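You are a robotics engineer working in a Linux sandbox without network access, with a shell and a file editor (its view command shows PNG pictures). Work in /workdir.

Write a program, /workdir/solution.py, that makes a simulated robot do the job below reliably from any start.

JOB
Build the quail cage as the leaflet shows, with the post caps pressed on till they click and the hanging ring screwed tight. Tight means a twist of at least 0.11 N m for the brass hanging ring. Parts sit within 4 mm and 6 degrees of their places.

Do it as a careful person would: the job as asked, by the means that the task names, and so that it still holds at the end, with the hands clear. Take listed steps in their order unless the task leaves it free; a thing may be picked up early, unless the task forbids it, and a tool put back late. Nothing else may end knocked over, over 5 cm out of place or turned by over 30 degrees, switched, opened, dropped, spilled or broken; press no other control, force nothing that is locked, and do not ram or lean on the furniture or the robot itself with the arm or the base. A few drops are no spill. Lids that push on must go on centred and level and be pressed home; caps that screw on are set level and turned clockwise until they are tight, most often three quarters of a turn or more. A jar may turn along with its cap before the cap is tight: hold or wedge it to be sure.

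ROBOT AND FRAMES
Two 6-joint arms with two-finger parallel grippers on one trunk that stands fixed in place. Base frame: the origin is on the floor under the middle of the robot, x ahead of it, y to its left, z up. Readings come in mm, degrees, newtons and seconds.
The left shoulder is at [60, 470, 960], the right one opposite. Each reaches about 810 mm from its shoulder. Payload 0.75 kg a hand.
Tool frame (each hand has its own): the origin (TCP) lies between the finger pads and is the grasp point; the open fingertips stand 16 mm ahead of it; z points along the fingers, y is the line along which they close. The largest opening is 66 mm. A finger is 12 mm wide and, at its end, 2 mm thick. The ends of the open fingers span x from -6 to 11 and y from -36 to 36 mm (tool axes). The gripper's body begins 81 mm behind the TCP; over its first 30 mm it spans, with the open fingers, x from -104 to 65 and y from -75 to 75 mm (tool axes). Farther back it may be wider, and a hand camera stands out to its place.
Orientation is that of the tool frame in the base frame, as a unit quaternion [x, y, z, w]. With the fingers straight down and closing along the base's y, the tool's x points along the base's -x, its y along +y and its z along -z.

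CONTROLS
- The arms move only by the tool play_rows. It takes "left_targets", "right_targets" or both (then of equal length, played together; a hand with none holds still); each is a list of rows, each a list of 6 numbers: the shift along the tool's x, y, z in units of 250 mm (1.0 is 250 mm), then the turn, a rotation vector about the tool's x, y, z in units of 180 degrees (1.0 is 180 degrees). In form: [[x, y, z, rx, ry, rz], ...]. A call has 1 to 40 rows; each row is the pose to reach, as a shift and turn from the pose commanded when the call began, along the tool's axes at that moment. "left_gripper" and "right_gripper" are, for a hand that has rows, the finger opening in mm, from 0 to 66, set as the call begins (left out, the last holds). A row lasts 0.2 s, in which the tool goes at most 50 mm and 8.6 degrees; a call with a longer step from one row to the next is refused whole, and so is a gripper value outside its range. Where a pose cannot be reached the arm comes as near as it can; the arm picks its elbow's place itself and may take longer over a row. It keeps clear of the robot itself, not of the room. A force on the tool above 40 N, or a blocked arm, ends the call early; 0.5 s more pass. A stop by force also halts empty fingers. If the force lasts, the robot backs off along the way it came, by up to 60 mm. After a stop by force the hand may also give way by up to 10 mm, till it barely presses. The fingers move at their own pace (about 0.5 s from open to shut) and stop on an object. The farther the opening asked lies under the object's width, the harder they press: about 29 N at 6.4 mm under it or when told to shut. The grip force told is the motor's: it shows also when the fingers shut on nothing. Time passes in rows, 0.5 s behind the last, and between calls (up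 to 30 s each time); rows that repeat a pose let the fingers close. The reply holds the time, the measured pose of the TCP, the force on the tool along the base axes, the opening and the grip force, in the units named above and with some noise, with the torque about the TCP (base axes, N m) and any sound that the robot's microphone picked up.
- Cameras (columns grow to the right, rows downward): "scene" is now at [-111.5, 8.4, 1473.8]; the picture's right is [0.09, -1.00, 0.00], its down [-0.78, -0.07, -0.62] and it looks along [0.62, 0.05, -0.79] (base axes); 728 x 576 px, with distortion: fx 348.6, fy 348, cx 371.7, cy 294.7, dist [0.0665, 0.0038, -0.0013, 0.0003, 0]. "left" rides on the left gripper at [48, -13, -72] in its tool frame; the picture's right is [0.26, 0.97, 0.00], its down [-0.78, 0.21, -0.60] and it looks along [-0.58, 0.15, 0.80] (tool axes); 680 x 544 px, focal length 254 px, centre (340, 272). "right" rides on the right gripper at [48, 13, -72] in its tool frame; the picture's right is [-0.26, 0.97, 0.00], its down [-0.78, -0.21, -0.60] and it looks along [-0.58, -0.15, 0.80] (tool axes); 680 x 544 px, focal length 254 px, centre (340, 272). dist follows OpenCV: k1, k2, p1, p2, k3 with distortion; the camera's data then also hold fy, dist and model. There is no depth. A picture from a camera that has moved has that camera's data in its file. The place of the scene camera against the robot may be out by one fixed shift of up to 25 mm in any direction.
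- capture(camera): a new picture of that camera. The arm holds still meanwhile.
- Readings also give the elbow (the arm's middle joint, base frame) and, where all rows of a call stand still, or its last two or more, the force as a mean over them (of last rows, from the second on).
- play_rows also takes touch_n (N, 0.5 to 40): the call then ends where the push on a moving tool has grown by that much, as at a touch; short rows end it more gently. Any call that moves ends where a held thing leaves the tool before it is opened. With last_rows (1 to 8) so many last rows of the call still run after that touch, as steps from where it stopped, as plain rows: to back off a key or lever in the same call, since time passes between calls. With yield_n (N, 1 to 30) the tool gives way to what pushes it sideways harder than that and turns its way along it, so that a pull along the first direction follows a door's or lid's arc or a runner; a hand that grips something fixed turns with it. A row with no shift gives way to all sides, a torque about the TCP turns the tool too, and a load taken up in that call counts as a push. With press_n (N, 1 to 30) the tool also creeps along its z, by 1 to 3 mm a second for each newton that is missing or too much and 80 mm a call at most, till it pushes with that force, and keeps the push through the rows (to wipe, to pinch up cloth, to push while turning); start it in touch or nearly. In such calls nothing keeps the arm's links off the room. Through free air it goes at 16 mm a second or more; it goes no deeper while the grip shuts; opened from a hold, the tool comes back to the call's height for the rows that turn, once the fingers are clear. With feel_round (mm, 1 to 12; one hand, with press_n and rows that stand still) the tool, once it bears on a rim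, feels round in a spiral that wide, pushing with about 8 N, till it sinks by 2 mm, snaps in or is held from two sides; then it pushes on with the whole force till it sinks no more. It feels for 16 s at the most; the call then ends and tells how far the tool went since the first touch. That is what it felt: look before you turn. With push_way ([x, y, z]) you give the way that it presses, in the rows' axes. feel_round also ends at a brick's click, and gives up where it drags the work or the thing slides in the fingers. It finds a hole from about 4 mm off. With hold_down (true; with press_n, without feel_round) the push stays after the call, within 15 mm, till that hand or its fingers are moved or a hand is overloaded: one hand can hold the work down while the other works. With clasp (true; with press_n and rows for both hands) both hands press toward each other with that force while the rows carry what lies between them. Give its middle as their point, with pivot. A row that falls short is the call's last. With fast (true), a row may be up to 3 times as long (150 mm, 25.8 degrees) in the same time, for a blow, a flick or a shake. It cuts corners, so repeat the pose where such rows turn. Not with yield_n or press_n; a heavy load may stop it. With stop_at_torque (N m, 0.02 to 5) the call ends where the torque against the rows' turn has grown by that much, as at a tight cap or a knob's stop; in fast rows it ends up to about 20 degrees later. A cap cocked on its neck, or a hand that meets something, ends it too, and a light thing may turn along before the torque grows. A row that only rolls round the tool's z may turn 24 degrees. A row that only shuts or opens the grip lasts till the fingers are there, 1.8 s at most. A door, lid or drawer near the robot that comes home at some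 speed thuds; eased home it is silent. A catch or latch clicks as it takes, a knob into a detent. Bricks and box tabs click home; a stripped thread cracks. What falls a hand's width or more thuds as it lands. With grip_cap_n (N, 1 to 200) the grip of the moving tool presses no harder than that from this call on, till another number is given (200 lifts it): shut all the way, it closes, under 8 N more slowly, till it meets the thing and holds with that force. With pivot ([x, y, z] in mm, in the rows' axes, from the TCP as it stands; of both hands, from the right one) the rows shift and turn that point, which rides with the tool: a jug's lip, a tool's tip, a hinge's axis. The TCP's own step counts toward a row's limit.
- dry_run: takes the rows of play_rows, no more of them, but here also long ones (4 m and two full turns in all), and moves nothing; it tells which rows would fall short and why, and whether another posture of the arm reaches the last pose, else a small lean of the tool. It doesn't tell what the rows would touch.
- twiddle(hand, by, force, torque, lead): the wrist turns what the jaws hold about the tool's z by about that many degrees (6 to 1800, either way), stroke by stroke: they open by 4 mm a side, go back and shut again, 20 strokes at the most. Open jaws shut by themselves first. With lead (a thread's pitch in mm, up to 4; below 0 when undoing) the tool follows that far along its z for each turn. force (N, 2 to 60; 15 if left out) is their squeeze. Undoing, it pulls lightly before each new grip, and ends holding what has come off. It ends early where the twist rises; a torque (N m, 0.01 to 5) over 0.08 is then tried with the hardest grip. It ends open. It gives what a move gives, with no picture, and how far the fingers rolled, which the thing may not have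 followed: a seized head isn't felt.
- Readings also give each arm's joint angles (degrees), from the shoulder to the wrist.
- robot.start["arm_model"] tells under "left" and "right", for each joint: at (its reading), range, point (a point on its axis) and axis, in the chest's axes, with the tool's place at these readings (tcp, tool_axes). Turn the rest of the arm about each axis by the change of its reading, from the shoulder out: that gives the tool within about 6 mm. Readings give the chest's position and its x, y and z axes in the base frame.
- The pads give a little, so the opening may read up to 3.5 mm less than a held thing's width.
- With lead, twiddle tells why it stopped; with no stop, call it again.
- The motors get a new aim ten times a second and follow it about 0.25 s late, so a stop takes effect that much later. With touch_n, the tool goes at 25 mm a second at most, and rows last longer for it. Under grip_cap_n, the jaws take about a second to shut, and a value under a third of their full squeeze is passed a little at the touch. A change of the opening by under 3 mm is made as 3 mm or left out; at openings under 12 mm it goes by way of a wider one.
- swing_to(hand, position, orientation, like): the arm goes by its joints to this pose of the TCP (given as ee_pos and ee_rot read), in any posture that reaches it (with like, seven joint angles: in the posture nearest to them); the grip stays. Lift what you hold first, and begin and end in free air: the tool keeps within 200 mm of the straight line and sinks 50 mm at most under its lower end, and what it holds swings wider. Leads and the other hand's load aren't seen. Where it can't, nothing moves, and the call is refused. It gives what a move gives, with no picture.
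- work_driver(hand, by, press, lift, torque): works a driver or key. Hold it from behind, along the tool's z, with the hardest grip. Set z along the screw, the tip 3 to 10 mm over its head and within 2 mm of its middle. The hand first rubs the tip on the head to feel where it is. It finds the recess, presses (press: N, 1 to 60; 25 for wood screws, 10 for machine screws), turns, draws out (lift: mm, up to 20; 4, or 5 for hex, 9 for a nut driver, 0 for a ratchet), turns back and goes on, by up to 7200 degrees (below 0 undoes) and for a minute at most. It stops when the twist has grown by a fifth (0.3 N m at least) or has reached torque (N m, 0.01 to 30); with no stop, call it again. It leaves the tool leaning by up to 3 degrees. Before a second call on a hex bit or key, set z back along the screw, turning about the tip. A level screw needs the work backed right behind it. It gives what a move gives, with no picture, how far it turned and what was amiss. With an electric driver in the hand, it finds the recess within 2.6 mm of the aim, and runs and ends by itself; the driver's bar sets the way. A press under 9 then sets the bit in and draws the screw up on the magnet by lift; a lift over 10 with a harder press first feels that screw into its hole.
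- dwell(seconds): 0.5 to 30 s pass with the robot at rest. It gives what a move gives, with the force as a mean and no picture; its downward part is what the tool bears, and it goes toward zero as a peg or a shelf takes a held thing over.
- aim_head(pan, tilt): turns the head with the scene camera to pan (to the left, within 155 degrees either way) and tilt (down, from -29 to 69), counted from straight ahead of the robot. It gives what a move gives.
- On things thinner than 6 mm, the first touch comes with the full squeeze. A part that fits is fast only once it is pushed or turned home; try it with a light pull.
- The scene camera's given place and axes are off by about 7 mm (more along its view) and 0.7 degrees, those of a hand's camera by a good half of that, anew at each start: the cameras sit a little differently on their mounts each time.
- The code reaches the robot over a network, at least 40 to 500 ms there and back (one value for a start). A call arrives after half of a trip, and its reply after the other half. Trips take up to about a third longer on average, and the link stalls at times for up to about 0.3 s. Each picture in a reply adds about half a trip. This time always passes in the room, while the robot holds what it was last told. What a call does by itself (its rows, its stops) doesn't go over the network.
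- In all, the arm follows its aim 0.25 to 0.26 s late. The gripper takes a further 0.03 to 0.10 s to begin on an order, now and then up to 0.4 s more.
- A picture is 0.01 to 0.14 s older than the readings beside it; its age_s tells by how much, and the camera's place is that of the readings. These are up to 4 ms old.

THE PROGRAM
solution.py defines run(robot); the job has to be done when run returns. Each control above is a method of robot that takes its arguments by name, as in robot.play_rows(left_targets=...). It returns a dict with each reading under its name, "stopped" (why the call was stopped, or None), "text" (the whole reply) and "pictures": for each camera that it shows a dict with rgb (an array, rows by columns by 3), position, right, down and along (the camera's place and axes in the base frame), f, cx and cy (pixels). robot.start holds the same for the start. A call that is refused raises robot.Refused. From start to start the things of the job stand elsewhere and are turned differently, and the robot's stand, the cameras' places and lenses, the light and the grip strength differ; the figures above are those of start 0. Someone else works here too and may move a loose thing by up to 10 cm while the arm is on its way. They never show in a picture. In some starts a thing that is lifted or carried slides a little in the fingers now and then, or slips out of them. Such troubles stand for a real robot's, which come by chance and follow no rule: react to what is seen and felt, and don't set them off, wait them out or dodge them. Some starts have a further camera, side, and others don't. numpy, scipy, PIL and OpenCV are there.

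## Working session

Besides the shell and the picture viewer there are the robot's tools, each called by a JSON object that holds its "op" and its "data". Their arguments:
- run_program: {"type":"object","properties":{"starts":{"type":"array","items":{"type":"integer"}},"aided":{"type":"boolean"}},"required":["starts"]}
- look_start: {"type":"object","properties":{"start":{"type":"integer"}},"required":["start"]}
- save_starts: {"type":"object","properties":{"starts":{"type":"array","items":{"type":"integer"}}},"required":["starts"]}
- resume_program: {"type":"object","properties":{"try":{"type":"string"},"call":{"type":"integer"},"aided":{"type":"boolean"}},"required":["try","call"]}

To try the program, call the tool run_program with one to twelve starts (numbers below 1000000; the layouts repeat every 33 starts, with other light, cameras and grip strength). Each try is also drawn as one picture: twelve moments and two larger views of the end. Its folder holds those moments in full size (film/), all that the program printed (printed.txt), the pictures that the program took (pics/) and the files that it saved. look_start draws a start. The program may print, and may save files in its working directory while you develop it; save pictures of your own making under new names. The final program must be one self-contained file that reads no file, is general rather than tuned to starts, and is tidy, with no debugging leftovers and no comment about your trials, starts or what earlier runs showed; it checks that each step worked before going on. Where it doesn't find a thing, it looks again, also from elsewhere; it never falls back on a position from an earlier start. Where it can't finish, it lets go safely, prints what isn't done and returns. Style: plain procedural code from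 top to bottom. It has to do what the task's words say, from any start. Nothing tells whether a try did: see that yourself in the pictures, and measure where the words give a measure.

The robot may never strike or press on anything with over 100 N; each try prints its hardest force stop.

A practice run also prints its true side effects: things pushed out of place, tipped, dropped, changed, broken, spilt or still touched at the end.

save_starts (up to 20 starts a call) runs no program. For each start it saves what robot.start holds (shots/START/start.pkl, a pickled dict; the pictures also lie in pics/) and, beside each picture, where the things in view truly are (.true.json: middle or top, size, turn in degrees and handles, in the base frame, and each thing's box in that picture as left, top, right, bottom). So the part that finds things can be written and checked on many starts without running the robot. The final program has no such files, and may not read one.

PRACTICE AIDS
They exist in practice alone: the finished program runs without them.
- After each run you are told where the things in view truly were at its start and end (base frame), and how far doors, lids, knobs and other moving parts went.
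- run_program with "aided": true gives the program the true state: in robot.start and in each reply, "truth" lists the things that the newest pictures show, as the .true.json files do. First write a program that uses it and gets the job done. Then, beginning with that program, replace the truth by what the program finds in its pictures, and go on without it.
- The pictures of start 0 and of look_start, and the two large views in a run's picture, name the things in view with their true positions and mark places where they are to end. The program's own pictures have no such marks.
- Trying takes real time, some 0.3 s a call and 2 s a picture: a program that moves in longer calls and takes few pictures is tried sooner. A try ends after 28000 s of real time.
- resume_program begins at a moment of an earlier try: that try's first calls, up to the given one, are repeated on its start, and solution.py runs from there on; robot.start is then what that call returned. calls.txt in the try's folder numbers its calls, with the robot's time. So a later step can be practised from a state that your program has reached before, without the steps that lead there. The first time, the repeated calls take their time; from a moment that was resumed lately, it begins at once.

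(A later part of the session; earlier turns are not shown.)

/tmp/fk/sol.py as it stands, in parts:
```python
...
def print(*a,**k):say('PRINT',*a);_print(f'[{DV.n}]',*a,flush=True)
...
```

{"op": "run_program", "data": {"starts": [144,145,146,147,148,149,150,151,152,153,154,155], "aided": false}}

```text
start 144: the program ran to its end; ended at 1904 s after 1030 calls; force stops 0; side effects: none; picture: runs/037_start144/film.png
truly, at the start (base frame, mm): cage floor middle [538.0, 35.0, 748.0], turned 151.0 degrees; yellow seed cup middle [320.0, 139.0, 749.0], turned 180.0 degrees; blue grit cup middle [298.0, 55.0, 749.0], turned -133.0 degrees; white sand dish middle [282.0, -102.0, 749.0], turned -84.0 degrees; grooved corner post middle [395.0, -140.0, 828.0], turned -90.0 degrees; grooved corner post middle [460.0, -140.0, 828.0], turned -90.0 degrees; grooved corner post middle [525.0, -140.0, 828.0], turned -90.0 degrees; grooved corner post middle [590.0, -140.0, 828.0], turned -90.0 degrees; red feeding gate middle [360.0, 300.0, 762.0], turned -90.0 degrees; teal cage door middle [420.0, 300.0, 785.0], turned -90.0 degrees; barred wall panel middle [480.0, 300.0, 808.0], turned -90.0 degrees; barred wall panel middle [540.0, 300.0, 808.0], turned -90.0 degrees; barred wall panel middle [600.0, 300.0, 808.0], turned -90.0 degrees; domed cage roof middle [576.0, -324.0, 775.0], turned 83.0 degrees; brass post cap middle [356.0, -58.0, 744.0], turned 121.0 degrees; brass post cap middle [428.0, -326.0, 744.0], turned 48.0 degrees
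truly, at the end (base frame, mm): cage floor middle [342.0, 96.0, 748.0], turned -179.0 degrees; blue grit cup middle [305.0, 137.0, 765.0], turned -128.0 degrees; white sand dish middle [342.0, 63.0, 765.0], turned -8.0 degrees; grooved corner post middle [256.0, 181.0, 839.0], turned 1.0 degrees; grooved corner post middle [258.0, 11.0, 839.0], turned -90.0 degrees; red feeding gate middle [341.0, 182.0, 786.0], turned -179.0 degrees; barred wall panel middle [256.0, 96.0, 832.0], turned -89.0 degrees; domed cage roof middle [343.0, 96.0, 945.0], turned -179.0 degrees; brass post cap middle [425.0, 183.0, 929.0], turned 33.0 degrees; brass post cap middle [258.0, 11.0, 929.0], turned -75.0 degrees; brass post cap middle [256.0, 181.0, 929.0], turned -104.0 degrees; brass post cap middle [428.0, 12.0, 929.0], turned -90.0 degrees; brass hanging ring middle [343.0, 96.0, 1000.0], turned 76.0 degrees
Trying again: the blue is not where it was

start 145: the program ran to its end; ended at 2221 s after 1162 calls; force stops 0; side effects: none; picture: runs/037_start145/film.png
truly, at the start (base frame, mm): cage floor middle [559.0, 28.0, 748.0], turned -123.0 degrees; yellow seed cup middle [286.0, 60.0, 749.0], turned -38.0 degrees; blue grit cup middle [341.0, 148.0, 749.0], turned -71.0 degrees; white sand dish middle [356.0, -47.0, 749.0], turned 54.0 degrees; grooved corner post middle [395.0, -140.0, 828.0], turned -90.0 degrees; grooved corner post middle [460.0, -140.0, 828.0], turned -90.0 degrees; grooved corner post middle [525.0, -140.0, 828.0], turned -90.0 degrees; grooved corner post middle [590.0, -140.0, 828.0], turned -90.0 degrees; red feeding gate middle [360.0, 300.0, 762.0], turned -90.0 degrees; teal cage door middle [420.0, 300.0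, 785.0], turned -90.0 degrees; barred wall panel middle [480.0, 300.0, 808.0], turned -90.0 degrees; barred wall panel middle [540.0, 300.0, 808.0], turned -90.0 degrees; barred wall panel middle [600.0, 300.0, 808.0], turned -90.0 degrees; domed cage roof middle [562.0, -341.0, 775.0], turned -88.0 degrees; brass post cap middle [326.0, -357.0, 744.0], turned 16.0 degrees; brass post cap middle [302.0, -168.0, 744.0], turned 47.0 degrees
truly, at the end (base frame, mm): cage floor middle [343.0, 87.0, 748.0], turned -90.0 degrees; yellow seed cup middle [303.0, 124.0, 765.0], turned -38.0 degrees; blue grit cup middle [303.0, 51.0, 765.0], turned 27.0 degrees; grooved corner post middle [257.0, 172.0, 838.0], turned 1.0 degrees; grooved corner post middle [258.0, 2.0, 839.0], turned -90.0 degrees; red feeding gate middle [257.0, 87.0, 786.0], turned -90.0 degrees; teal cage door middle [257.0, 88.0, 855.0], turned -90.0 degrees; barred wall panel middle [342.0, 173.0, 832.0], turned -180.0 degrees; domed cage roof middle [342.0, 88.0, 945.0], turned 0.0 degrees; brass post cap middle [258.0, 2.0, 929.0], turned -105.0 degrees; brass post cap middle [427.0, 173.0, 929.0], turned -75.0 degrees; brass post cap middle [428.0, 3.0, 929.0], turned -75.0 degrees; brass post cap middle [257.0, 172.0, 929.0], turned -150.0 degrees; brass hanging ring middle [342.0, 88.0, 1000.0], turned -103.0 degrees
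Trying again: the cap 0 is not where it was
Trying again: the right arm does not reach far enough

start 146: the program ran to its end; ended at 594 s after 308 calls; force stops 0; side effects: none; picture: runs/037_start146/film.png
truly, at the start (base frame, mm): cage floor middle [507.0, 10.0, 748.0], turned -159.0 degrees; yellow seed cup middle [289.0, 74.0, 749.0], turned 106.0 degrees; blue grit cup middle [304.0, 251.0, 749.0], turned 173.0 degrees; white sand dish middle [320.0, -46.0, 749.0], turned -20.0 degrees; grooved corner post middle [395.0, -190.0, 828.0], turned -90.0 degrees; grooved corner post middle [460.0, -190.0, 828.0], turned -90.0 degrees; grooved corner post middle [525.0, -190.0, 828.0], turned -90.0 degrees; grooved corner post middle [590.0, -190.0, 828.0], turned -90.0 degrees; red feeding gate middle [360.0, 250.0, 762.0], turned -90.0 degrees; teal cage door middle [420.0, 250.0, 785.0], turned -90.0 degrees; barred wall panel middle [480.0, 250.0, 808.0], turned -90.0 degrees; barred wall panel middle [540.0, 250.0, 808.0], turned -90.0 degrees; barred wall panel middle [600.0, 250.0, 808.0], turned -90.0 degrees; domed cage roof middle [524.0, -441.0, 775.0], turned 114.0 degrees; brass post cap middle [314.0, -313.0, 744.0], turned -123.0 degrees; brass post cap middle [340.0, -456.0, 744.0], turned 94.0 degrees
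truly, at the end (base frame, mm): cage floor middle [339.0, 52.0, 748.0], turned -179.0 degrees; yellow seed cup middle [458.0, 411.0, 749.0], turned 164.0 degrees; blue grit cup middle [302.0, 91.0, 765.0], turned 168.0 degrees; white sand dish middle [341.0, 18.0, 765.0], turned -18.0 degrees; grooved corner post middle [395.0, -190.0, 828.0], turned -90.0 degrees; grooved corner post middle [460.0, -190.0, 828.0], turned -90.0 degrees; grooved corner post middle [525.0, -190.0, 828.0], turned -90.0 degrees; grooved corner post middle [590.0, -190.0, 828.0], turned -90.0 degrees; red feeding gate middle [360.0, 250.0, 762.0], turned -90.0 degrees; teal cage door middle [420.0, 250.0, 785.0], turned -90.0 degrees; barred wall panel middle [480.0, 250.0, 808.0], turned -90.0 degrees; barred wall panel middle [540.0, 250.0, 808.0], turned -90.0 degrees; barred wall panel middle [600.0, 250.0, 808.0], turned -90.0 degrees; domed cage roof middle [524.0, -441.0, 775.0], turned 114.0 degrees; brass post cap middle [314.0, -313.0, 744.0], turned -123.0 degrees; brass post cap middle [340.0, -456.0, 744.0], turned 94.0 degrees
Trying again: the left arm was stopped: stopped in row 11 (left hand): the held thing left the tool; the commanded pose is now the measured one
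Trying again: not found: blue
Trying again: not found: blue
Trying again: not found: blue
Trying again: not found: blue
Stopped, as not found: blue. Not done: roof, post 0, post 1, post 2, post 3, gate, door, wall 0, wall 1, wall 2, blue, yellow, ring, cap 0, cap 1, cap 2, cap 3

start 147: the program ran to its end; ended at 1621 s after 1013 calls; force stops 1, the hardest at 48 N; side effects: none; picture: runs/037_start147/film.png
truly, at the start (base frame, mm): cage floor middle [547.0, 87.0, 748.0], turned 141.0 degrees; yellow seed cup middle [307.0, 393.0, 749.0], turned 26.0 degrees; blue grit cup middle [507.0, 514.0, 749.0], turned -157.0 degrees; white sand dish middle [340.0, 153.0, 749.0], turned 7.0 degrees; grooved corner post middle [395.0, -90.0, 828.0], turned -90.0 degrees; grooved corner post middle [460.0, -90.0, 828.0], turned -90.0 degrees; grooved corner post middle [525.0, -90.0, 828.0], turned -90.0 degrees; grooved corner post middle [590.0, -90.0, 828.0], turned -90.0 degrees; red feeding gate middle [360.0, 350.0, 762.0], turned -90.0 degrees; teal cage door middle [420.0, 350.0, 785.0], turned -90.0 degrees; barred wall panel middle [480.0, 350.0, 808.0], turned -90.0 degrees; barred wall panel middle [540.0, 350.0, 808.0], turned -90.0 degrees; barred wall panel middle [600.0, 350.0, 808.0], turned -90.0 degrees; domed cage roof middle [542.0, -323.0, 775.0], turned 92.0 degrees; brass post cap middle [358.0, -299.0, 744.0], turned -122.0 degrees; brass post cap middle [651.0, -168.0, 744.0], turned -168.0 degrees
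truly, at the end (base frame, mm): cage floor middle [333.0, 92.0, 748.0], turned 179.0 degrees; blue grit cup middle [298.0, 132.0, 765.0], turned 146.0 degrees; white sand dish middle [333.0, 59.0, 765.0], turned 8.0 degrees; grooved corner post middle [249.0, 178.0, 839.0], turned -1.0 degrees; grooved corner post middle [247.0, 8.0, 839.0], turned -91.0 degrees; red feeding gate middle [335.0, 177.0, 786.0], turned 179.0 degrees; barred wall panel middle [247.0, 93.0, 832.0], turned -91.0 degrees; domed cage roof middle [333.0, 92.0, 945.0], turned 180.0 degrees; brass post cap middle [249.0, 178.0, 929.0], turned -136.0 degrees; brass post cap middle [247.0, 8.0, 929.0], turned 161.0 degrees; brass post cap middle [417.0, 5.0, 929.0], turned -90.0 degrees; brass post cap middle [419.0, 175.0, 929.0], turned 104.0 degrees; brass hanging ring middle [333.0, 92.0, 1000.0], turned -104.0 degrees
Trying again: the left arm was stopped: stopped in row 4 (left hand): the force on the tool passed its limit at 48 N (the readings are from after the stop); the commanded pose is now the measured one
Trying again: the dish is not where it was

start 148: the program ran to its end; ended at 1986 s after 1011 calls; force stops 1, the hardest at 40 N; side effects: none; picture: runs/037_start148/film.png
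truly, at the start (base frame, mm): cage floor middle [544.0, -16.0, 748.0], turned 5.0 degrees; yellow seed cup middle [375.0, 71.0, 749.0], turned -20.0 degrees; blue grit cup middle [305.0, 21.0, 749.0], turned 4.0 degrees; white sand dish middle [296.0, -78.0, 749.0], turned -102.0 degrees; grooved corner post middle [395.0, -190.0, 828.0], turned -90.0 degrees; grooved corner post middle [460.0, -190.0, 828.0], turned -90.0 degrees; grooved corner post middle [525.0, -190.0, 828.0], turned -90.0 degrees; grooved corner post middle [590.0, -190.0, 828.0], turned -90.0 degrees; red feeding gate middle [360.0, 250.0, 762.0], turned -90.0 degrees; teal cage door middle [420.0, 250.0, 785.0], turned -90.0 degrees; barred wall panel middle [480.0, 250.0, 808.0], turned -90.0 degrees; barred wall panel middle [540.0, 250.0, 808.0], turned -90.0 degrees; barred wall panel middle [600.0, 250.0, 808.0], turned -90.0 degrees; domed cage roof middle [602.0, -423.0, 775.0], turned -166.0 degrees; brass post cap middle [369.0, -282.0, 744.0], turned 51.0 degrees; brass post cap middle [337.0, -450.0, 744.0], turned 178.0 degrees
truly, at the end (base frame, mm): cage floor middle [342.0, 46.0, 748.0], turned -91.0 degrees; yellow seed cup middle [302.0, 82.0, 765.0], turned -36.0 degrees; blue grit cup middle [300.0, 12.0, 765.0], turned 20.0 degrees; grooved corner post middle [258.0, 133.0, 839.0], turned -1.0 degrees; grooved corner post middle [255.0, -37.0, 839.0], turned -91.0 degrees; red feeding gate middle [256.0, 48.0, 786.0], turned 89.0 degrees; teal cage door middle [256.0, 49.0, 855.0], turned 89.0 degrees; domed cage roof middle [341.0, 47.0, 945.0], turned -91.0 degrees; brass post cap middle [258.0, 133.0, 929.0], turned -135.0 degrees; brass post cap middle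 [255.0, -37.0, 929.0], turned -76.0 degrees; brass post cap middle [428.0, 130.0, 929.0], turned 58.0 degrees; brass post cap middle [425.0, -40.0, 929.0], turned -90.0 degrees; brass hanging ring middle [341.0, 47.0, 1000.0], turned 76.0 degrees
Trying again: the roof is not where it was

start 149: the program ran to its end; ended at 1717 s after 1040 calls; force stops 0; side effects: none; picture: runs/037_start149/film.png
truly, at the start (base frame, mm): cage floor middle [550.0, 97.0, 748.0], turned 148.0 degrees; yellow seed cup middle [343.0, 221.0, 749.0], turned 22.0 degrees; blue grit cup middle [370.0, 497.0, 749.0], turned -82.0 degrees; white sand dish middle [328.0, 56.0, 749.0], turned 94.0 degrees; grooved corner post middle [395.0, -90.0, 828.0], turned -90.0 degrees; grooved corner post middle [460.0, -90.0, 828.0], turned -90.0 degrees; grooved corner post middle [525.0, -90.0, 828.0], turned -90.0 degrees; grooved corner post middle [590.0, -90.0, 828.0], turned -90.0 degrees; red feeding gate middle [360.0, 350.0, 762.0], turned -90.0 degrees; teal cage door middle [420.0, 350.0, 785.0], turned -90.0 degrees; barred wall panel middle [480.0, 350.0, 808.0], turned -90.0 degrees; barred wall panel middle [540.0, 350.0, 808.0], turned -90.0 degrees; barred wall panel middle [600.0, 350.0, 808.0], turned -90.0 degrees; domed cage roof middle [473.0, -324.0, 775.0], turned 167.0 degrees; brass post cap middle [492.0, -161.0, 744.0], turned 135.0 degrees; brass post cap middle [346.0, -142.0, 744.0], turned 68.0 degrees
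truly, at the end (base frame, mm): cage floor middle [336.0, 99.0, 748.0], turned -179.0 degrees; blue grit cup middle [300.0, 138.0, 765.0], turned -147.0 degrees; white sand dish middle [336.0, 66.0, 765.0], turned 96.0 degrees; grooved corner post middle [250.0, 183.0, 839.0], turned 0.0 degrees; grooved corner post middle [252.0, 13.0, 839.0], turned -89.0 degrees; barred wall panel middle [251.0, 98.0, 832.0], turned -89.0 degrees; domed cage roof middle [336.0, 100.0, 945.0], turned -89.0 degrees; brass post cap middle [423.0, 16.0, 929.0], turned -75.0 degrees; brass post cap middle [420.0, 186.0, 929.0], turned 30.0 degrees; brass post cap middle [250.0, 183.0, 929.0], turned -148.0 degrees; brass post cap middle [252.0, 13.0, 929.0], turned -89.0 degrees; brass hanging ring middle [336.0, 100.0, 1000.0], turned 77.0 degrees
Trying again: the left arm was stopped: stopped in row 7 (left hand): the held thing left the tool; the commanded pose is now the measured one

start 150: the program ran to its end; ended at 1980 s after 989 calls; force stops 0; side effects: none; picture: runs/037_start150/film.png
truly, at the start (base frame, mm): cage floor middle [554.0, 0.0, 748.0], turned 29.0 degrees; yellow seed cup middle [307.0, 200.0, 749.0], turned -148.0 degrees; blue grit cup middle [292.0, 129.0, 749.0], turned -10.0 degrees; white sand dish middle [334.0, -38.0, 749.0], turned -96.0 degrees; grooved corner post middle [395.0, -190.0, 828.0], turned -90.0 degrees; grooved corner post middle [460.0, -190.0, 828.0], turned -90.0 degrees; grooved corner post middle [525.0, -190.0, 828.0], turned -90.0 degrees; grooved corner post middle [590.0, -190.0, 828.0], turned -90.0 degrees; red feeding gate middle [360.0, 250.0, 762.0], turned -90.0 degrees; teal cage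 door middle [420.0, 250.0, 785.0], turned -90.0 degrees; barred wall panel middle [480.0, 250.0, 808.0], turned -90.0 degrees; barred wall panel middle [540.0, 250.0, 808.0], turned -90.0 degrees; barred wall panel middle [600.0, 250.0, 808.0], turned -90.0 degrees; domed cage roof middle [597.0, -380.0, 775.0], turned -164.0 degrees; brass post cap middle [290.0, -240.0, 744.0], turned 98.0 degrees; brass post cap middle [437.0, -402.0, 744.0], turned -113.0 degrees
truly, at the end (base frame, mm): cage floor middle [342.0, 45.0, 748.0], turned -91.0 degrees; yellow seed cup middle [302.0, 82.0, 765.0], turned -164.0 degrees; blue grit cup middle [300.0, 11.0, 765.0], turned -11.0 degrees; grooved corner post middle [259.0, 132.0, 839.0], turned -1.0 degrees; grooved corner post middle [425.0, -42.0, 839.0], turned -91.0 degrees; grooved corner post middle [255.0, -38.0, 839.0], turned -91.0 degrees; red feeding gate middle [257.0, 47.0, 786.0], turned -91.0 degrees; teal cage door middle [257.0, 48.0, 855.0], turned 88.0 degrees; domed cage roof middle [343.0, 46.0, 945.0], turned -91.0 degrees; brass post cap middle [255.0, -38.0, 929.0], turned -78.0 degrees; brass post cap middle [425.0, -42.0, 929.0], turned -61.0 degrees; brass post cap middle [429.0, 129.0, 929.0], turned 44.0 degrees; brass post cap middle [259.0, 132.0, 929.0], turned -150.0 degrees; brass hanging ring middle [343.0, 46.0, 1000.0], turned -120.0 degrees

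start 151: the program ran to its end; ended at 1738 s after 1046 calls; force stops 0; side effects: none; picture: runs/037_start151/film.png
truly, at the start (base frame, mm): cage floor middle [535.0, 48.0, 748.0], turned 36.0 degrees; yellow seed cup middle [309.0, 115.0, 749.0], turned -117.0 degrees; blue grit cup middle [280.0, 193.0, 749.0], turned -27.0 degrees; white sand dish middle [295.0, -44.0, 749.0], turned -38.0 degrees; grooved corner post middle [395.0, -140.0, 828.0], turned -90.0 degrees; grooved corner post middle [460.0, -140.0, 828.0], turned -90.0 degrees; grooved corner post middle [525.0, -140.0, 828.0], turned -90.0 degrees; grooved corner post middle [590.0, -140.0, 828.0], turned -90.0 degrees; red feeding gate middle [360.0, 300.0, 762.0], turned -90.0 degrees; teal cage door middle [420.0, 300.0, 785.0], turned -90.0 degrees; barred wall panel middle [480.0, 300.0, 808.0], turned -90.0 degrees; barred wall panel middle [540.0, 300.0, 808.0], turned -90.0 degrees; barred wall panel middle [600.0, 300.0, 808.0], turned -90.0 degrees; domed cage roof middle [575.0, -378.0, 775.0], turned 93.0 degrees; brass post cap middle [408.0, -269.0, 744.0], turned 9.0 degrees; brass post cap middle [277.0, -254.0, 744.0], turned 47.0 degrees
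truly, at the end (base frame, mm): cage floor middle [339.0, 87.0, 748.0], turned -1.0 degrees; yellow seed cup middle [303.0, 48.0, 765.0], turned -117.0 degrees; white sand dish middle [340.0, 120.0, 765.0], turned 32.0 degrees; grooved corner post middle [255.0, 173.0, 839.0], turned -1.0 degrees; grooved corner post middle [253.0, 3.0, 839.0], turned -91.0 degrees; barred wall panel middle [254.0, 88.0, 832.0], turned -90.0 degrees; domed cage roof middle [340.0, 87.0, 945.0], turned 179.0 degrees; brass post cap middle [255.0, 173.0, 929.0], turned -133.0 degrees; brass post cap middle [425.0, 170.0, 929.0], turned 29.0 degrees; brass post cap middle [253.0, 3.0, 929.0], turned -76.0 degrees; brass post cap middle [423.0, 0.0, 929.0], turned -60.0 degrees; brass hanging ring middle [340.0, 87.0, 1000.0], turned 76.0 degrees

start 152: the program ran to its end; ended at 1807 s after 1166 calls; force stops 1, the hardest at 40 N; side effects: none; picture: runs/037_start152/film.png
truly, at the start (base frame, mm): cage floor middle [602.0, 113.0, 748.0], turned 179.0 degrees; yellow seed cup middle [360.0, 126.0, 749.0], turned -93.0 degrees; blue grit cup middle [321.0, 325.0, 749.0], turned -93.0 degrees; white sand dish middle [362.0, -37.0, 749.0], turned 77.0 degrees; grooved corner post middle [445.0, -40.0, 828.0], turned -90.0 degrees; grooved corner post middle [510.0, -40.0, 828.0], turned -90.0 degrees; grooved corner post middle [575.0, -40.0, 828.0], turned -90.0 degrees; grooved corner post middle [640.0, -40.0, 828.0], turned -90.0 degrees; red feeding gate middle [410.0, 400.0, 762.0], turned -90.0 degrees; teal cage door middle [470.0, 400.0, 785.0], turned -90.0 degrees; barred wall panel middle [530.0, 400.0, 808.0], turned -90.0 degrees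; barred wall panel middle [590.0, 400.0, 808.0], turned -90.0 degrees; barred wall panel middle [650.0, 400.0, 808.0], turned -90.0 degrees; domed cage roof middle [623.0, -260.0, 775.0], turned 11.0 degrees; brass post cap middle [352.0, -390.0, 744.0], turned 83.0 degrees; brass post cap middle [397.0, 59.0, 744.0], turned -160.0 degrees
truly, at the end (base frame, mm): cage floor middle [388.0, 104.0, 748.0], turned -178.0 degrees; blue grit cup middle [350.0, 142.0, 765.0], turned -106.0 degrees; white sand dish middle [388.0, 69.0, 765.0], turned 108.0 degrees; grooved corner post middle [300.0, 186.0, 838.0], turned -88.0 degrees; grooved corner post middle [305.0, 16.0, 838.0], turned -88.0 degrees; red feeding gate middle [385.0, 189.0, 786.0], turned -178.0 degrees; barred wall panel middle [303.0, 101.0, 832.0], turned -88.0 degrees; domed cage roof middle [387.0, 105.0, 945.0], turned 92.0 degrees; brass post cap middle [300.0, 186.0, 929.0], turned -133.0 degrees; brass post cap middle [470.0, 191.0, 929.0], turned 95.0 degrees; brass post cap middle [305.0, 16.0, 929.0], turned -73.0 degrees; brass post cap middle [475.0, 21.0, 929.0], turned -91.0 degrees; brass hanging ring middle [387.0, 105.0, 1000.0], turned 91.0 degrees
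Trying again: the post 3 does not go into its place
Trying again: the wall 2 is not in both grooves
Trying again: the left arm was stopped: stopped in row 3 (left hand): the force on the tool passed its limit at 40 N (the readings are from after the stop); the commanded pose is now the measured one

start 153: the program ran to its end; ended at 1523 s after 953 calls; force stops 0; side effects: none; picture: runs/037_start153/film.png
truly, at the start (base frame, mm): cage floor middle [482.0, 157.0, 748.0], turned -85.0 degrees; yellow seed cup middle [314.0, 383.0, 749.0], turned 3.0 degrees; blue grit cup middle [285.0, 300.0, 749.0], turned -136.0 degrees; white sand dish middle [354.0, -225.0, 749.0], turned 38.0 degrees; grooved corner post middle [395.0, -40.0, 828.0], turned -90.0 degrees; grooved corner post middle [460.0, -40.0, 828.0], turned -90.0 degrees; grooved corner post middle [525.0, -40.0, 828.0], turned -90.0 degrees; grooved corner post middle [590.0, -40.0, 828.0], turned -90.0 degrees; red feeding gate middle [360.0, 400.0, 762.0], turned -90.0 degrees; teal cage door middle [420.0, 400.0, 785.0], turned -90.0 degrees; barred wall panel middle [480.0, 400.0, 808.0], turned -90.0 degrees; barred wall panel middle [540.0, 400.0, 808.0], turned -90.0 degrees; barred wall panel middle [600.0, 400.0, 808.0], turned -90.0 degrees; domed cage roof middle [584.0, -225.0, 775.0], turned -137.0 degrees; brass post cap middle [326.0, 10.0, 744.0], turned 23.0 degrees; brass post cap middle [496.0, 9.0, 744.0], turned 7.0 degrees
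truly, at the end (base frame, mm): cage floor middle [339.0, 110.0, 748.0], turned -89.0 degrees; yellow seed cup middle [298.0, 147.0, 765.0], turned -28.0 degrees; blue grit cup middle [300.0, 74.0, 765.0], turned -149.0 degrees; grooved corner post middle [253.0, 194.0, 838.0], turned -90.0 degrees; grooved corner post middle [255.0, 24.0, 838.0], turned -90.0 degrees; red feeding gate middle [254.0, 109.0, 786.0], turned -89.0 degrees; teal cage door middle [254.0, 110.0, 855.0], turned -89.0 degrees; barred wall panel middle [339.0, 196.0, 832.0], turned -179.0 degrees; domed cage roof middle [340.0, 111.0, 945.0], turned -89.0 degrees; brass post cap middle [423.0, 196.0, 929.0], turned 60.0 degrees; brass post cap middle [426.0, 26.0, 929.0], turned 106.0 degrees; brass post cap middle [256.0, 24.0, 929.0], turned -61.0 degrees; brass post cap middle [253.0, 194.0, 929.0], turned -136.0 degrees; brass hanging ring middle [340.0, 111.0, 1000.0], turned 77.0 degrees

start 154: the program ran to its end; ended at 1507 s after 966 calls; force stops 0; side effects: none; picture: runs/037_start154/film.png
truly, at the start (base frame, mm): cage floor middle [516.0, 24.0, 748.0], turned -94.0 degrees; yellow seed cup middle [293.0, -22.0, 749.0], turned 5.0 degrees; blue grit cup middle [525.0, 449.0, 749.0], turned 56.0 degrees; white sand dish middle [301.0, -134.0, 749.0], turned 3.0 degrees; grooved corner post middle [395.0, -190.0, 828.0], turned -90.0 degrees; grooved corner post middle [460.0, -190.0, 828.0], turned -90.0 degrees; grooved corner post middle [525.0, -190.0, 828.0], turned -90.0 degrees; grooved corner post middle [590.0, -190.0, 828.0], turned -90.0 degrees; red feeding gate middle [360.0, 250.0, 762.0], turned -90.0 degrees; teal cage door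 middle [420.0, 250.0, 785.0], turned -90.0 degrees; barred wall panel middle [480.0, 250.0, 808.0], turned -90.0 degrees; barred wall panel middle [540.0, 250.0, 808.0], turned -90.0 degrees; barred wall panel middle [600.0, 250.0, 808.0], turned -90.0 degrees; domed cage roof middle [498.0, -370.0, 775.0], turned 81.0 degrees; brass post cap middle [334.0, -297.0, 744.0], turned 92.0 degrees; brass post cap middle [475.0, -141.0, 744.0], turned -38.0 degrees
truly, at the end (base frame, mm): cage floor middle [344.0, 53.0, 748.0], turned -90.0 degrees; yellow seed cup middle [303.0, 90.0, 765.0], turned -9.0 degrees; blue grit cup middle [304.0, 16.0, 765.0], turned -5.0 degrees; grooved corner post middle [258.0, 138.0, 838.0], turned 0.0 degrees; grooved corner post middle [259.0, -32.0, 838.0], turned -90.0 degrees; red feeding gate middle [259.0, 53.0, 786.0], turned 90.0 degrees; teal cage door middle [258.0, 54.0, 855.0], turned 90.0 degrees; domed cage roof middle [344.0, 54.0, 945.0], turned -179.0 degrees; brass post cap middle [429.0, -31.0, 929.0], turned -90.0 degrees; brass post cap middle [258.0, 138.0, 929.0], turned 165.0 degrees; brass post cap middle [259.0, -32.0, 929.0], turned -61.0 degrees; brass post cap middle [428.0, 139.0, 929.0], turned 45.0 degrees; brass hanging ring middle [344.0, 54.0, 1000.0], turned -118.0 degrees

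start 155: the program ran to its end; ended at 1585 s after 992 calls; force stops 0; side effects: none; picture: runs/037_start155/film.png
truly, at the start (base frame, mm): cage floor middle [532.0, 102.0, 748.0], turned 99.0 degrees; yellow seed cup middle [357.0, 134.0, 749.0], turned -100.0 degrees; blue grit cup middle [288.0, 330.0, 749.0], turned 124.0 degrees; white sand dish middle [294.0, -22.0, 749.0], turned -165.0 degrees; grooved corner post middle [395.0, -90.0, 828.0], turned -90.0 degrees; grooved corner post middle [460.0, -90.0, 828.0], turned -90.0 degrees; grooved corner post middle [525.0, -90.0, 828.0], turned -90.0 degrees; grooved corner post middle [590.0, -90.0, 828.0], turned -90.0 degrees; red feeding gate middle [360.0, 350.0, 762.0], turned -90.0 degrees; teal cage door middle [420.0, 350.0, 785.0], turned -90.0 degrees; barred wall panel middle [480.0, 350.0, 808.0], turned -90.0 degrees; barred wall panel middle [540.0, 350.0, 808.0], turned -90.0 degrees; barred wall panel middle [600.0, 350.0, 808.0], turned -90.0 degrees; domed cage roof middle [593.0, -269.0, 775.0], turned -55.0 degrees; brass post cap middle [279.0, -113.0, 744.0], turned -60.0 degrees; brass post cap middle [278.0, 91.0, 744.0], turned 63.0 degrees
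truly, at the end (base frame, mm): cage floor middle [345.0, 94.0, 748.0], turned 90.0 degrees; white sand dish middle [312.0, 95.0, 765.0], turned 121.0 degrees; grooved corner post middle [261.0, 179.0, 839.0], turned 0.0 degrees; grooved corner post middle [260.0, 9.0, 839.0], turned -90.0 degrees; barred wall panel middle [261.0, 95.0, 832.0], turned -90.0 degrees; barred wall panel middle [346.0, 180.0, 832.0], turned -180.0 degrees; domed cage roof middle [346.0, 94.0, 945.0], turned 0.0 degrees; brass post cap middle [260.0, 9.0, 929.0], turned -31.0 degrees; brass post cap middle [431.0, 179.0, 929.0], turned 89.0 degrees; brass post cap middle [261.0, 179.0, 929.0], turned -135.0 degrees; brass post cap middle [430.0, 9.0, 929.0], turned -76.0 degrees; brass hanging ring middle [346.0, 94.0, 1000.0], turned 92.0 degrees
Trying again: the blue is not where it was
```

```bash
cd /workdir; cmp solution.py dev/final_034.py && echo same; python3 - <<'E'
L=[l.split() for l in open('runs/037_start146/calls.txt')]
L=[l for l in L if l and l[0].isdigit()]
s=''
for a,b in zip(L,L[1:]):
    n=int(b[0]);t=float(b[1])
    if 120<n<260:s+=(f'\n{n} {t:.0f}s: ' if n%20==0 else '')+{'play_rows':'%.1f'%(t-float(a[1])),'capture':'C','swing_to':'A'}[b[3]]+' '
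print(s)
E
ls runs/037_start146/pics/*.png | sed 's/.*\///;s/.png//' | sort -n | tr '\n' ' '; sed -n 1,118p src/f_find.py
```

```text
same
7.5 4.9 2.4 C 1.7 C 1.3 1.3 1.0 1.1 2.0 C 3.4 C C 2.0 C C 1.4 
140 240s: 1.0 0.9 1.0 0.9 1.0 0.9 1.6 2.0 A C C 6.8 1.3 5.1 1.4 C 1.8 C 1.3 1.0 
160 270s: 1.3 1.0 1.6 2.0 C 3.8 1.1 A 4.2 C 4.4 C 4.0 C 3.2 C 4.4 C 4.1 C 
180 309s: 4.7 C 3.8 C 3.7 C 3.4 C 5.2 2.1 C 5.2 4.6 1.3 C 4.5 C 3.2 C 3.3 
200 350s: C 3.0 C 3.4 C 5.2 1.9 C 5.2 2.6 C 3.9 C 5.3 2.9 C 5.2 1.5 C 4.7 
220 395s: C 4.8 C 4.9 C 4.7 C 3.4 C 3.8 C 4.2 C 5.1 1.2 C 4.2 C 5.2 3.1 
240 440s: C 3.9 C 3.4 C 5.2 3.1 C 4.2 C 2.7 C 3.1 C 5.3 2.0 C 5.2 3.6 C 
000_left 000_right 000_scene 007_scene 009_left 012_right 014_left 017_right 021_left 025_right 029_right 031_right 040_right 042_right 051_right 057_left 059_left 066_left 070_left 078_left 081_right 083_right 089_right 091_right 099_right 103_left 105_left 112_left 116_left 123_left 127_left 132_left 134_left 137_left 139_left 141_left 144_left 149_right 151_right 158_right 160_left 161_right 163_left 164_right 176_left 177_right 183_left 185_left 193_left 198_left 201_right 203_left 205_right 207_left 210_right 212_left 214_right 216_left 218_left 222_left 226_right 229_right 231_left 233_right 235_left 237_right 241_left 244_right 246_right 250_left 253_right 255_right 257_left 260_left 262_right 264_right 266_left 268_left 272_right 274_right 277_right 279_right 281_left 285_left 287_left 289_right 291_left 294_right 298_left 300_left 302_right 305_right 307_right 311_left 313_right 315_right 317_left 319_left 321_left 326_right 328_right 330_left 332_left 334_left 336_right 339_right 342_right 344_left 347_right # ---------------------------------------------------------------- finding things

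TABLE_TOP = np.array([[240.0, -600.0], [770.0, 630.0]])  # corners of the part that is searched, in the racks' frame
LYING = {"cap": pose([-15, 0, 9.7], turn([0, 86.2, 0])), "post": pose([-75, 0, 11], turn([0, 90, 0])),
         "ring": pose([-22, 0, 15.5], turn([0, 105.5, 0])) @ flat(0, 0, 0, 90),
         **{name: pose([-16, 0, r], turn([0, 90, 0])) for name, r in CUP_RADIUS.items()},
         **{name: pose([0, h / 2, 3], turn([90, 0, 0])) for name, h in PANEL_HEIGHT.items()}}
UPTURNED = pose(32 * UP, turn([180, 0, 0]))
STANDING = {"floor": 360, "roof": 90, "ring": 180, "cap": 0, "dish": 0, "blue": 0, "yellow": 0}  # looks alike after
TINTS = dict(floor="walnut", roof="crimson", dish="sand", blue="blue", yellow="yellow", cap="brass", ring="brass",
             post="walnut", wall="beech", gate="red", door="teal")
CUBE = np.array([corner + z * UP for corner in QUARTERS for z in (-1, 1)])
DRUM = np.vstack([spokes(12) + z * UP for z in (-1, 1)])


def missing(names):
    return [name for name in names if not known(name)]


def breadth(name):
    """The greatest extent of a part."""
    return np.ptp(W.shapes[kind(name)].hull, axis=0).max()


def covered(pic, C):
    """Mask of the pixels that known things, the fingers or the other arm cover."""
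    mask, world = pic.hidden.astype(np.uint8), solids()
    hulls = [middle + ((DRUM if round_ else CUBE) * (half + 2.5)) @ axes.T
             for middle, axes, half, round_ in zip(world.middle, world.axes, world.half, world.round)]
    hulls += [ball[:3] + ball[3] * spokes(8) @ C[:3, :3].T for ball in arm_balls_seen(pic.camera)]
    if "roof" in W.placed:  # and the places of the caps
        hulls += [hole + 16 * UP + DRUM * [13, 13, 18] for hole in carry(where("roof"), HOLES)]
    for hull in hulls:
        if ((hull - C[:3, 3]) @ C[:3, 2]).max() > 10:
            cv2.fillConvexPoly(mask, cv2.convexHull(np.clip(project(pic, C, hull), -9000, 9000).astype(np.int32)), 1)
    return cv2.dilate(mask, np.ones((3, 3), np.uint8)) > 0


def blobs(pic, name):
    """Places on the table where the picture shows the part's colour and no known thing explains it."""
    C, grey = where(pic.eye), np.diff(np.log(np.add(COLOURS["table"], 8)))
    tint = np.diff(np.log(np.maximum(cv2.GaussianBlur(pic.rgb, (0, 0), 0.8), 0) + 8), axis=2) - grey
    wanted = np.diff(np.log(np.add(COLOURS[TINTS[kind(name)]], 8))) - grey
    along = tint @ unit(wanted)
    mask = (along > 0.45 * norm(wanted)) & (along > 0.88 * norm(tint, axis=2)) & (pic.rgb.max(2) > 35)
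    rows, columns = np.nonzero(mask & ~covered(pic, C))
    points = carry(inv(where("racks")), back_project(pic, C, np.c_[columns, rows], TABLE + 15))[:, :2]
    on_table, mask = ((points > TABLE_TOP[0] - 15) & (points < TABLE_TOP[1])).all(1), np.zeros(mask.shape, np.uint8)
    mask[rows[on_table], columns[on_table]] = 1
    _, _, stats, middles = cv2.connectedComponentsWithStats(cv2.morphologyEx(mask, cv2.MORPH_CLOSE, np.ones((3, 3))))
    spots = back_project(pic, C, middles[1:], TABLE + 15)
    sides = np.sqrt(stats[1:, 4]) * ((spots - C[:3, 3]) @ C[:3, 2]) / pic.f
    return [spots[k] for k in np.argsort(-sides)[:6] if sides[k] > 0.17 * breadth(name) and stats[k + 1, 4] > 6]


def shifts_within(reach_x, reach_y, step):
    return np.array([(x, y, 0) for x in np.arange(-reach_x, reach_x + step, step)
                     for y in np.arange(-reach_y, reach_y + step, step)])


def best_shift(pic, C, view, shifts, blur, count):
    """The best score of a view's edges over these shifts in the room, and that shift."""
    view = thinned(view, count)
    scores = edge_scores(pic, view, project(pic, C, view.points + shifts[:, None]), blur).mean(1)
    return scores.max(), shifts[scores.argmax()]


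def ways_to_lie(name):
    """The poses in which a part may rest on the table, each with the turn after which it looks alike and with a
    weight. A cup stands upright unless it has been handled."""
    ways = [(pose(FLOOR * (name == "floor") * UP), STANDING[kind(name)], 1)] if kind(name) in STANDING else []
    if name in WELLS:
        return ways + [(LYING[name], 360, 0.85), (UPTURNED, 0, 0.85)] * (name in W.rests)
    return ways + ([(LYING[kind(name)], 360, 1)] if kind(name) in LYING else [])


def scan(pic, name, spot):
    """Tries the part in each way that it can lie near a spot. Returns the best score and pose."""
    C, size, balls = where(pic.eye), breadth(name), arm_balls_seen(pic.camera)
    scale = (spot - C[:3, 3]) @ C[:3, 2] / pic.f
    if size / scale < 19:
        return 0, None
    blur = 1 if size / scale < 45 else 2 if size / scale < 130 else 4
    step, best = max(1.6 * blur * scale, size / 40), (0, None)
    shifts = shifts_within(0.2 * size + 8, 0.2 * size + 8, step)
    for rest, period, trust in ways_to_lie(name):
        for yaw in np.arange(0, period + 1e-3, np.degrees(2 * step / size)):
            put(name, None, flat(*spot[:2], TABLE, yaw) @ rest, np.zeros(6))
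            view = visible_edges(pic, C, name, where(name), solids(), balls)
            if len(view.u) >= 16:
                score, shift = best_shift(pic, C, view, shifts, blur, 80)
                best = max(best, (trust * score, pose(shift) @ where(name)), key=lambda guess: guess[0])
    W.bodies[name].present = False
    return best


def discover(pic, names):
    """Looks for the missing ones of these parts in a picture, first where they rested last. Returns the spots of
    their colours."""
    spots, guesses = [], []
    for name in missing(names):
        for parent, local in W.rests.get(name, ()):
            if not known(name) and (parent is not None or vacant(name, local)):
                put(name, parent, local, NUDGE if parent is None else np.ones(6))
                W.bodies[name].present = found(fit(pic, name, 0.55), 0.55) and agreement(name) > 10
    for name in {kind(name): name for name in missing(names)}.values():
        for spot in blobs(pic, name):
            spots.append(spot)
            guesses.append((*scan(pic, name, spot), kind(name)))
    for score, M, sort in sorted(guesses, key=lambda guess: -guess[0]):
        wanted = [name for name in missing(names) if kind(name) == sort]
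        if score > 0.4 and wanted and vacant(wanted[0], M):
            far = 40 if pic.camera == "scene" else 5
            put(wanted[0], None, M, [far, far, 0.2, 0.1, 0.1, 5])
            W.bodies[wanted[0]].present = found(fit(pic, wanted[0], 0.55), 0.55)
    return spots
```

```bash
cd /workdir; timeout 500 python3 /tmp/v1.py 037 "{144:(342,96),145:(343,87),146:(339,52),147:(333,92),148:(342,46),149:(336,99),150:(342,45),151:(339,87),152:(388,104),153:(339,110),154:(344,53),155:(345,94)}"
```

```text
(no output)
```

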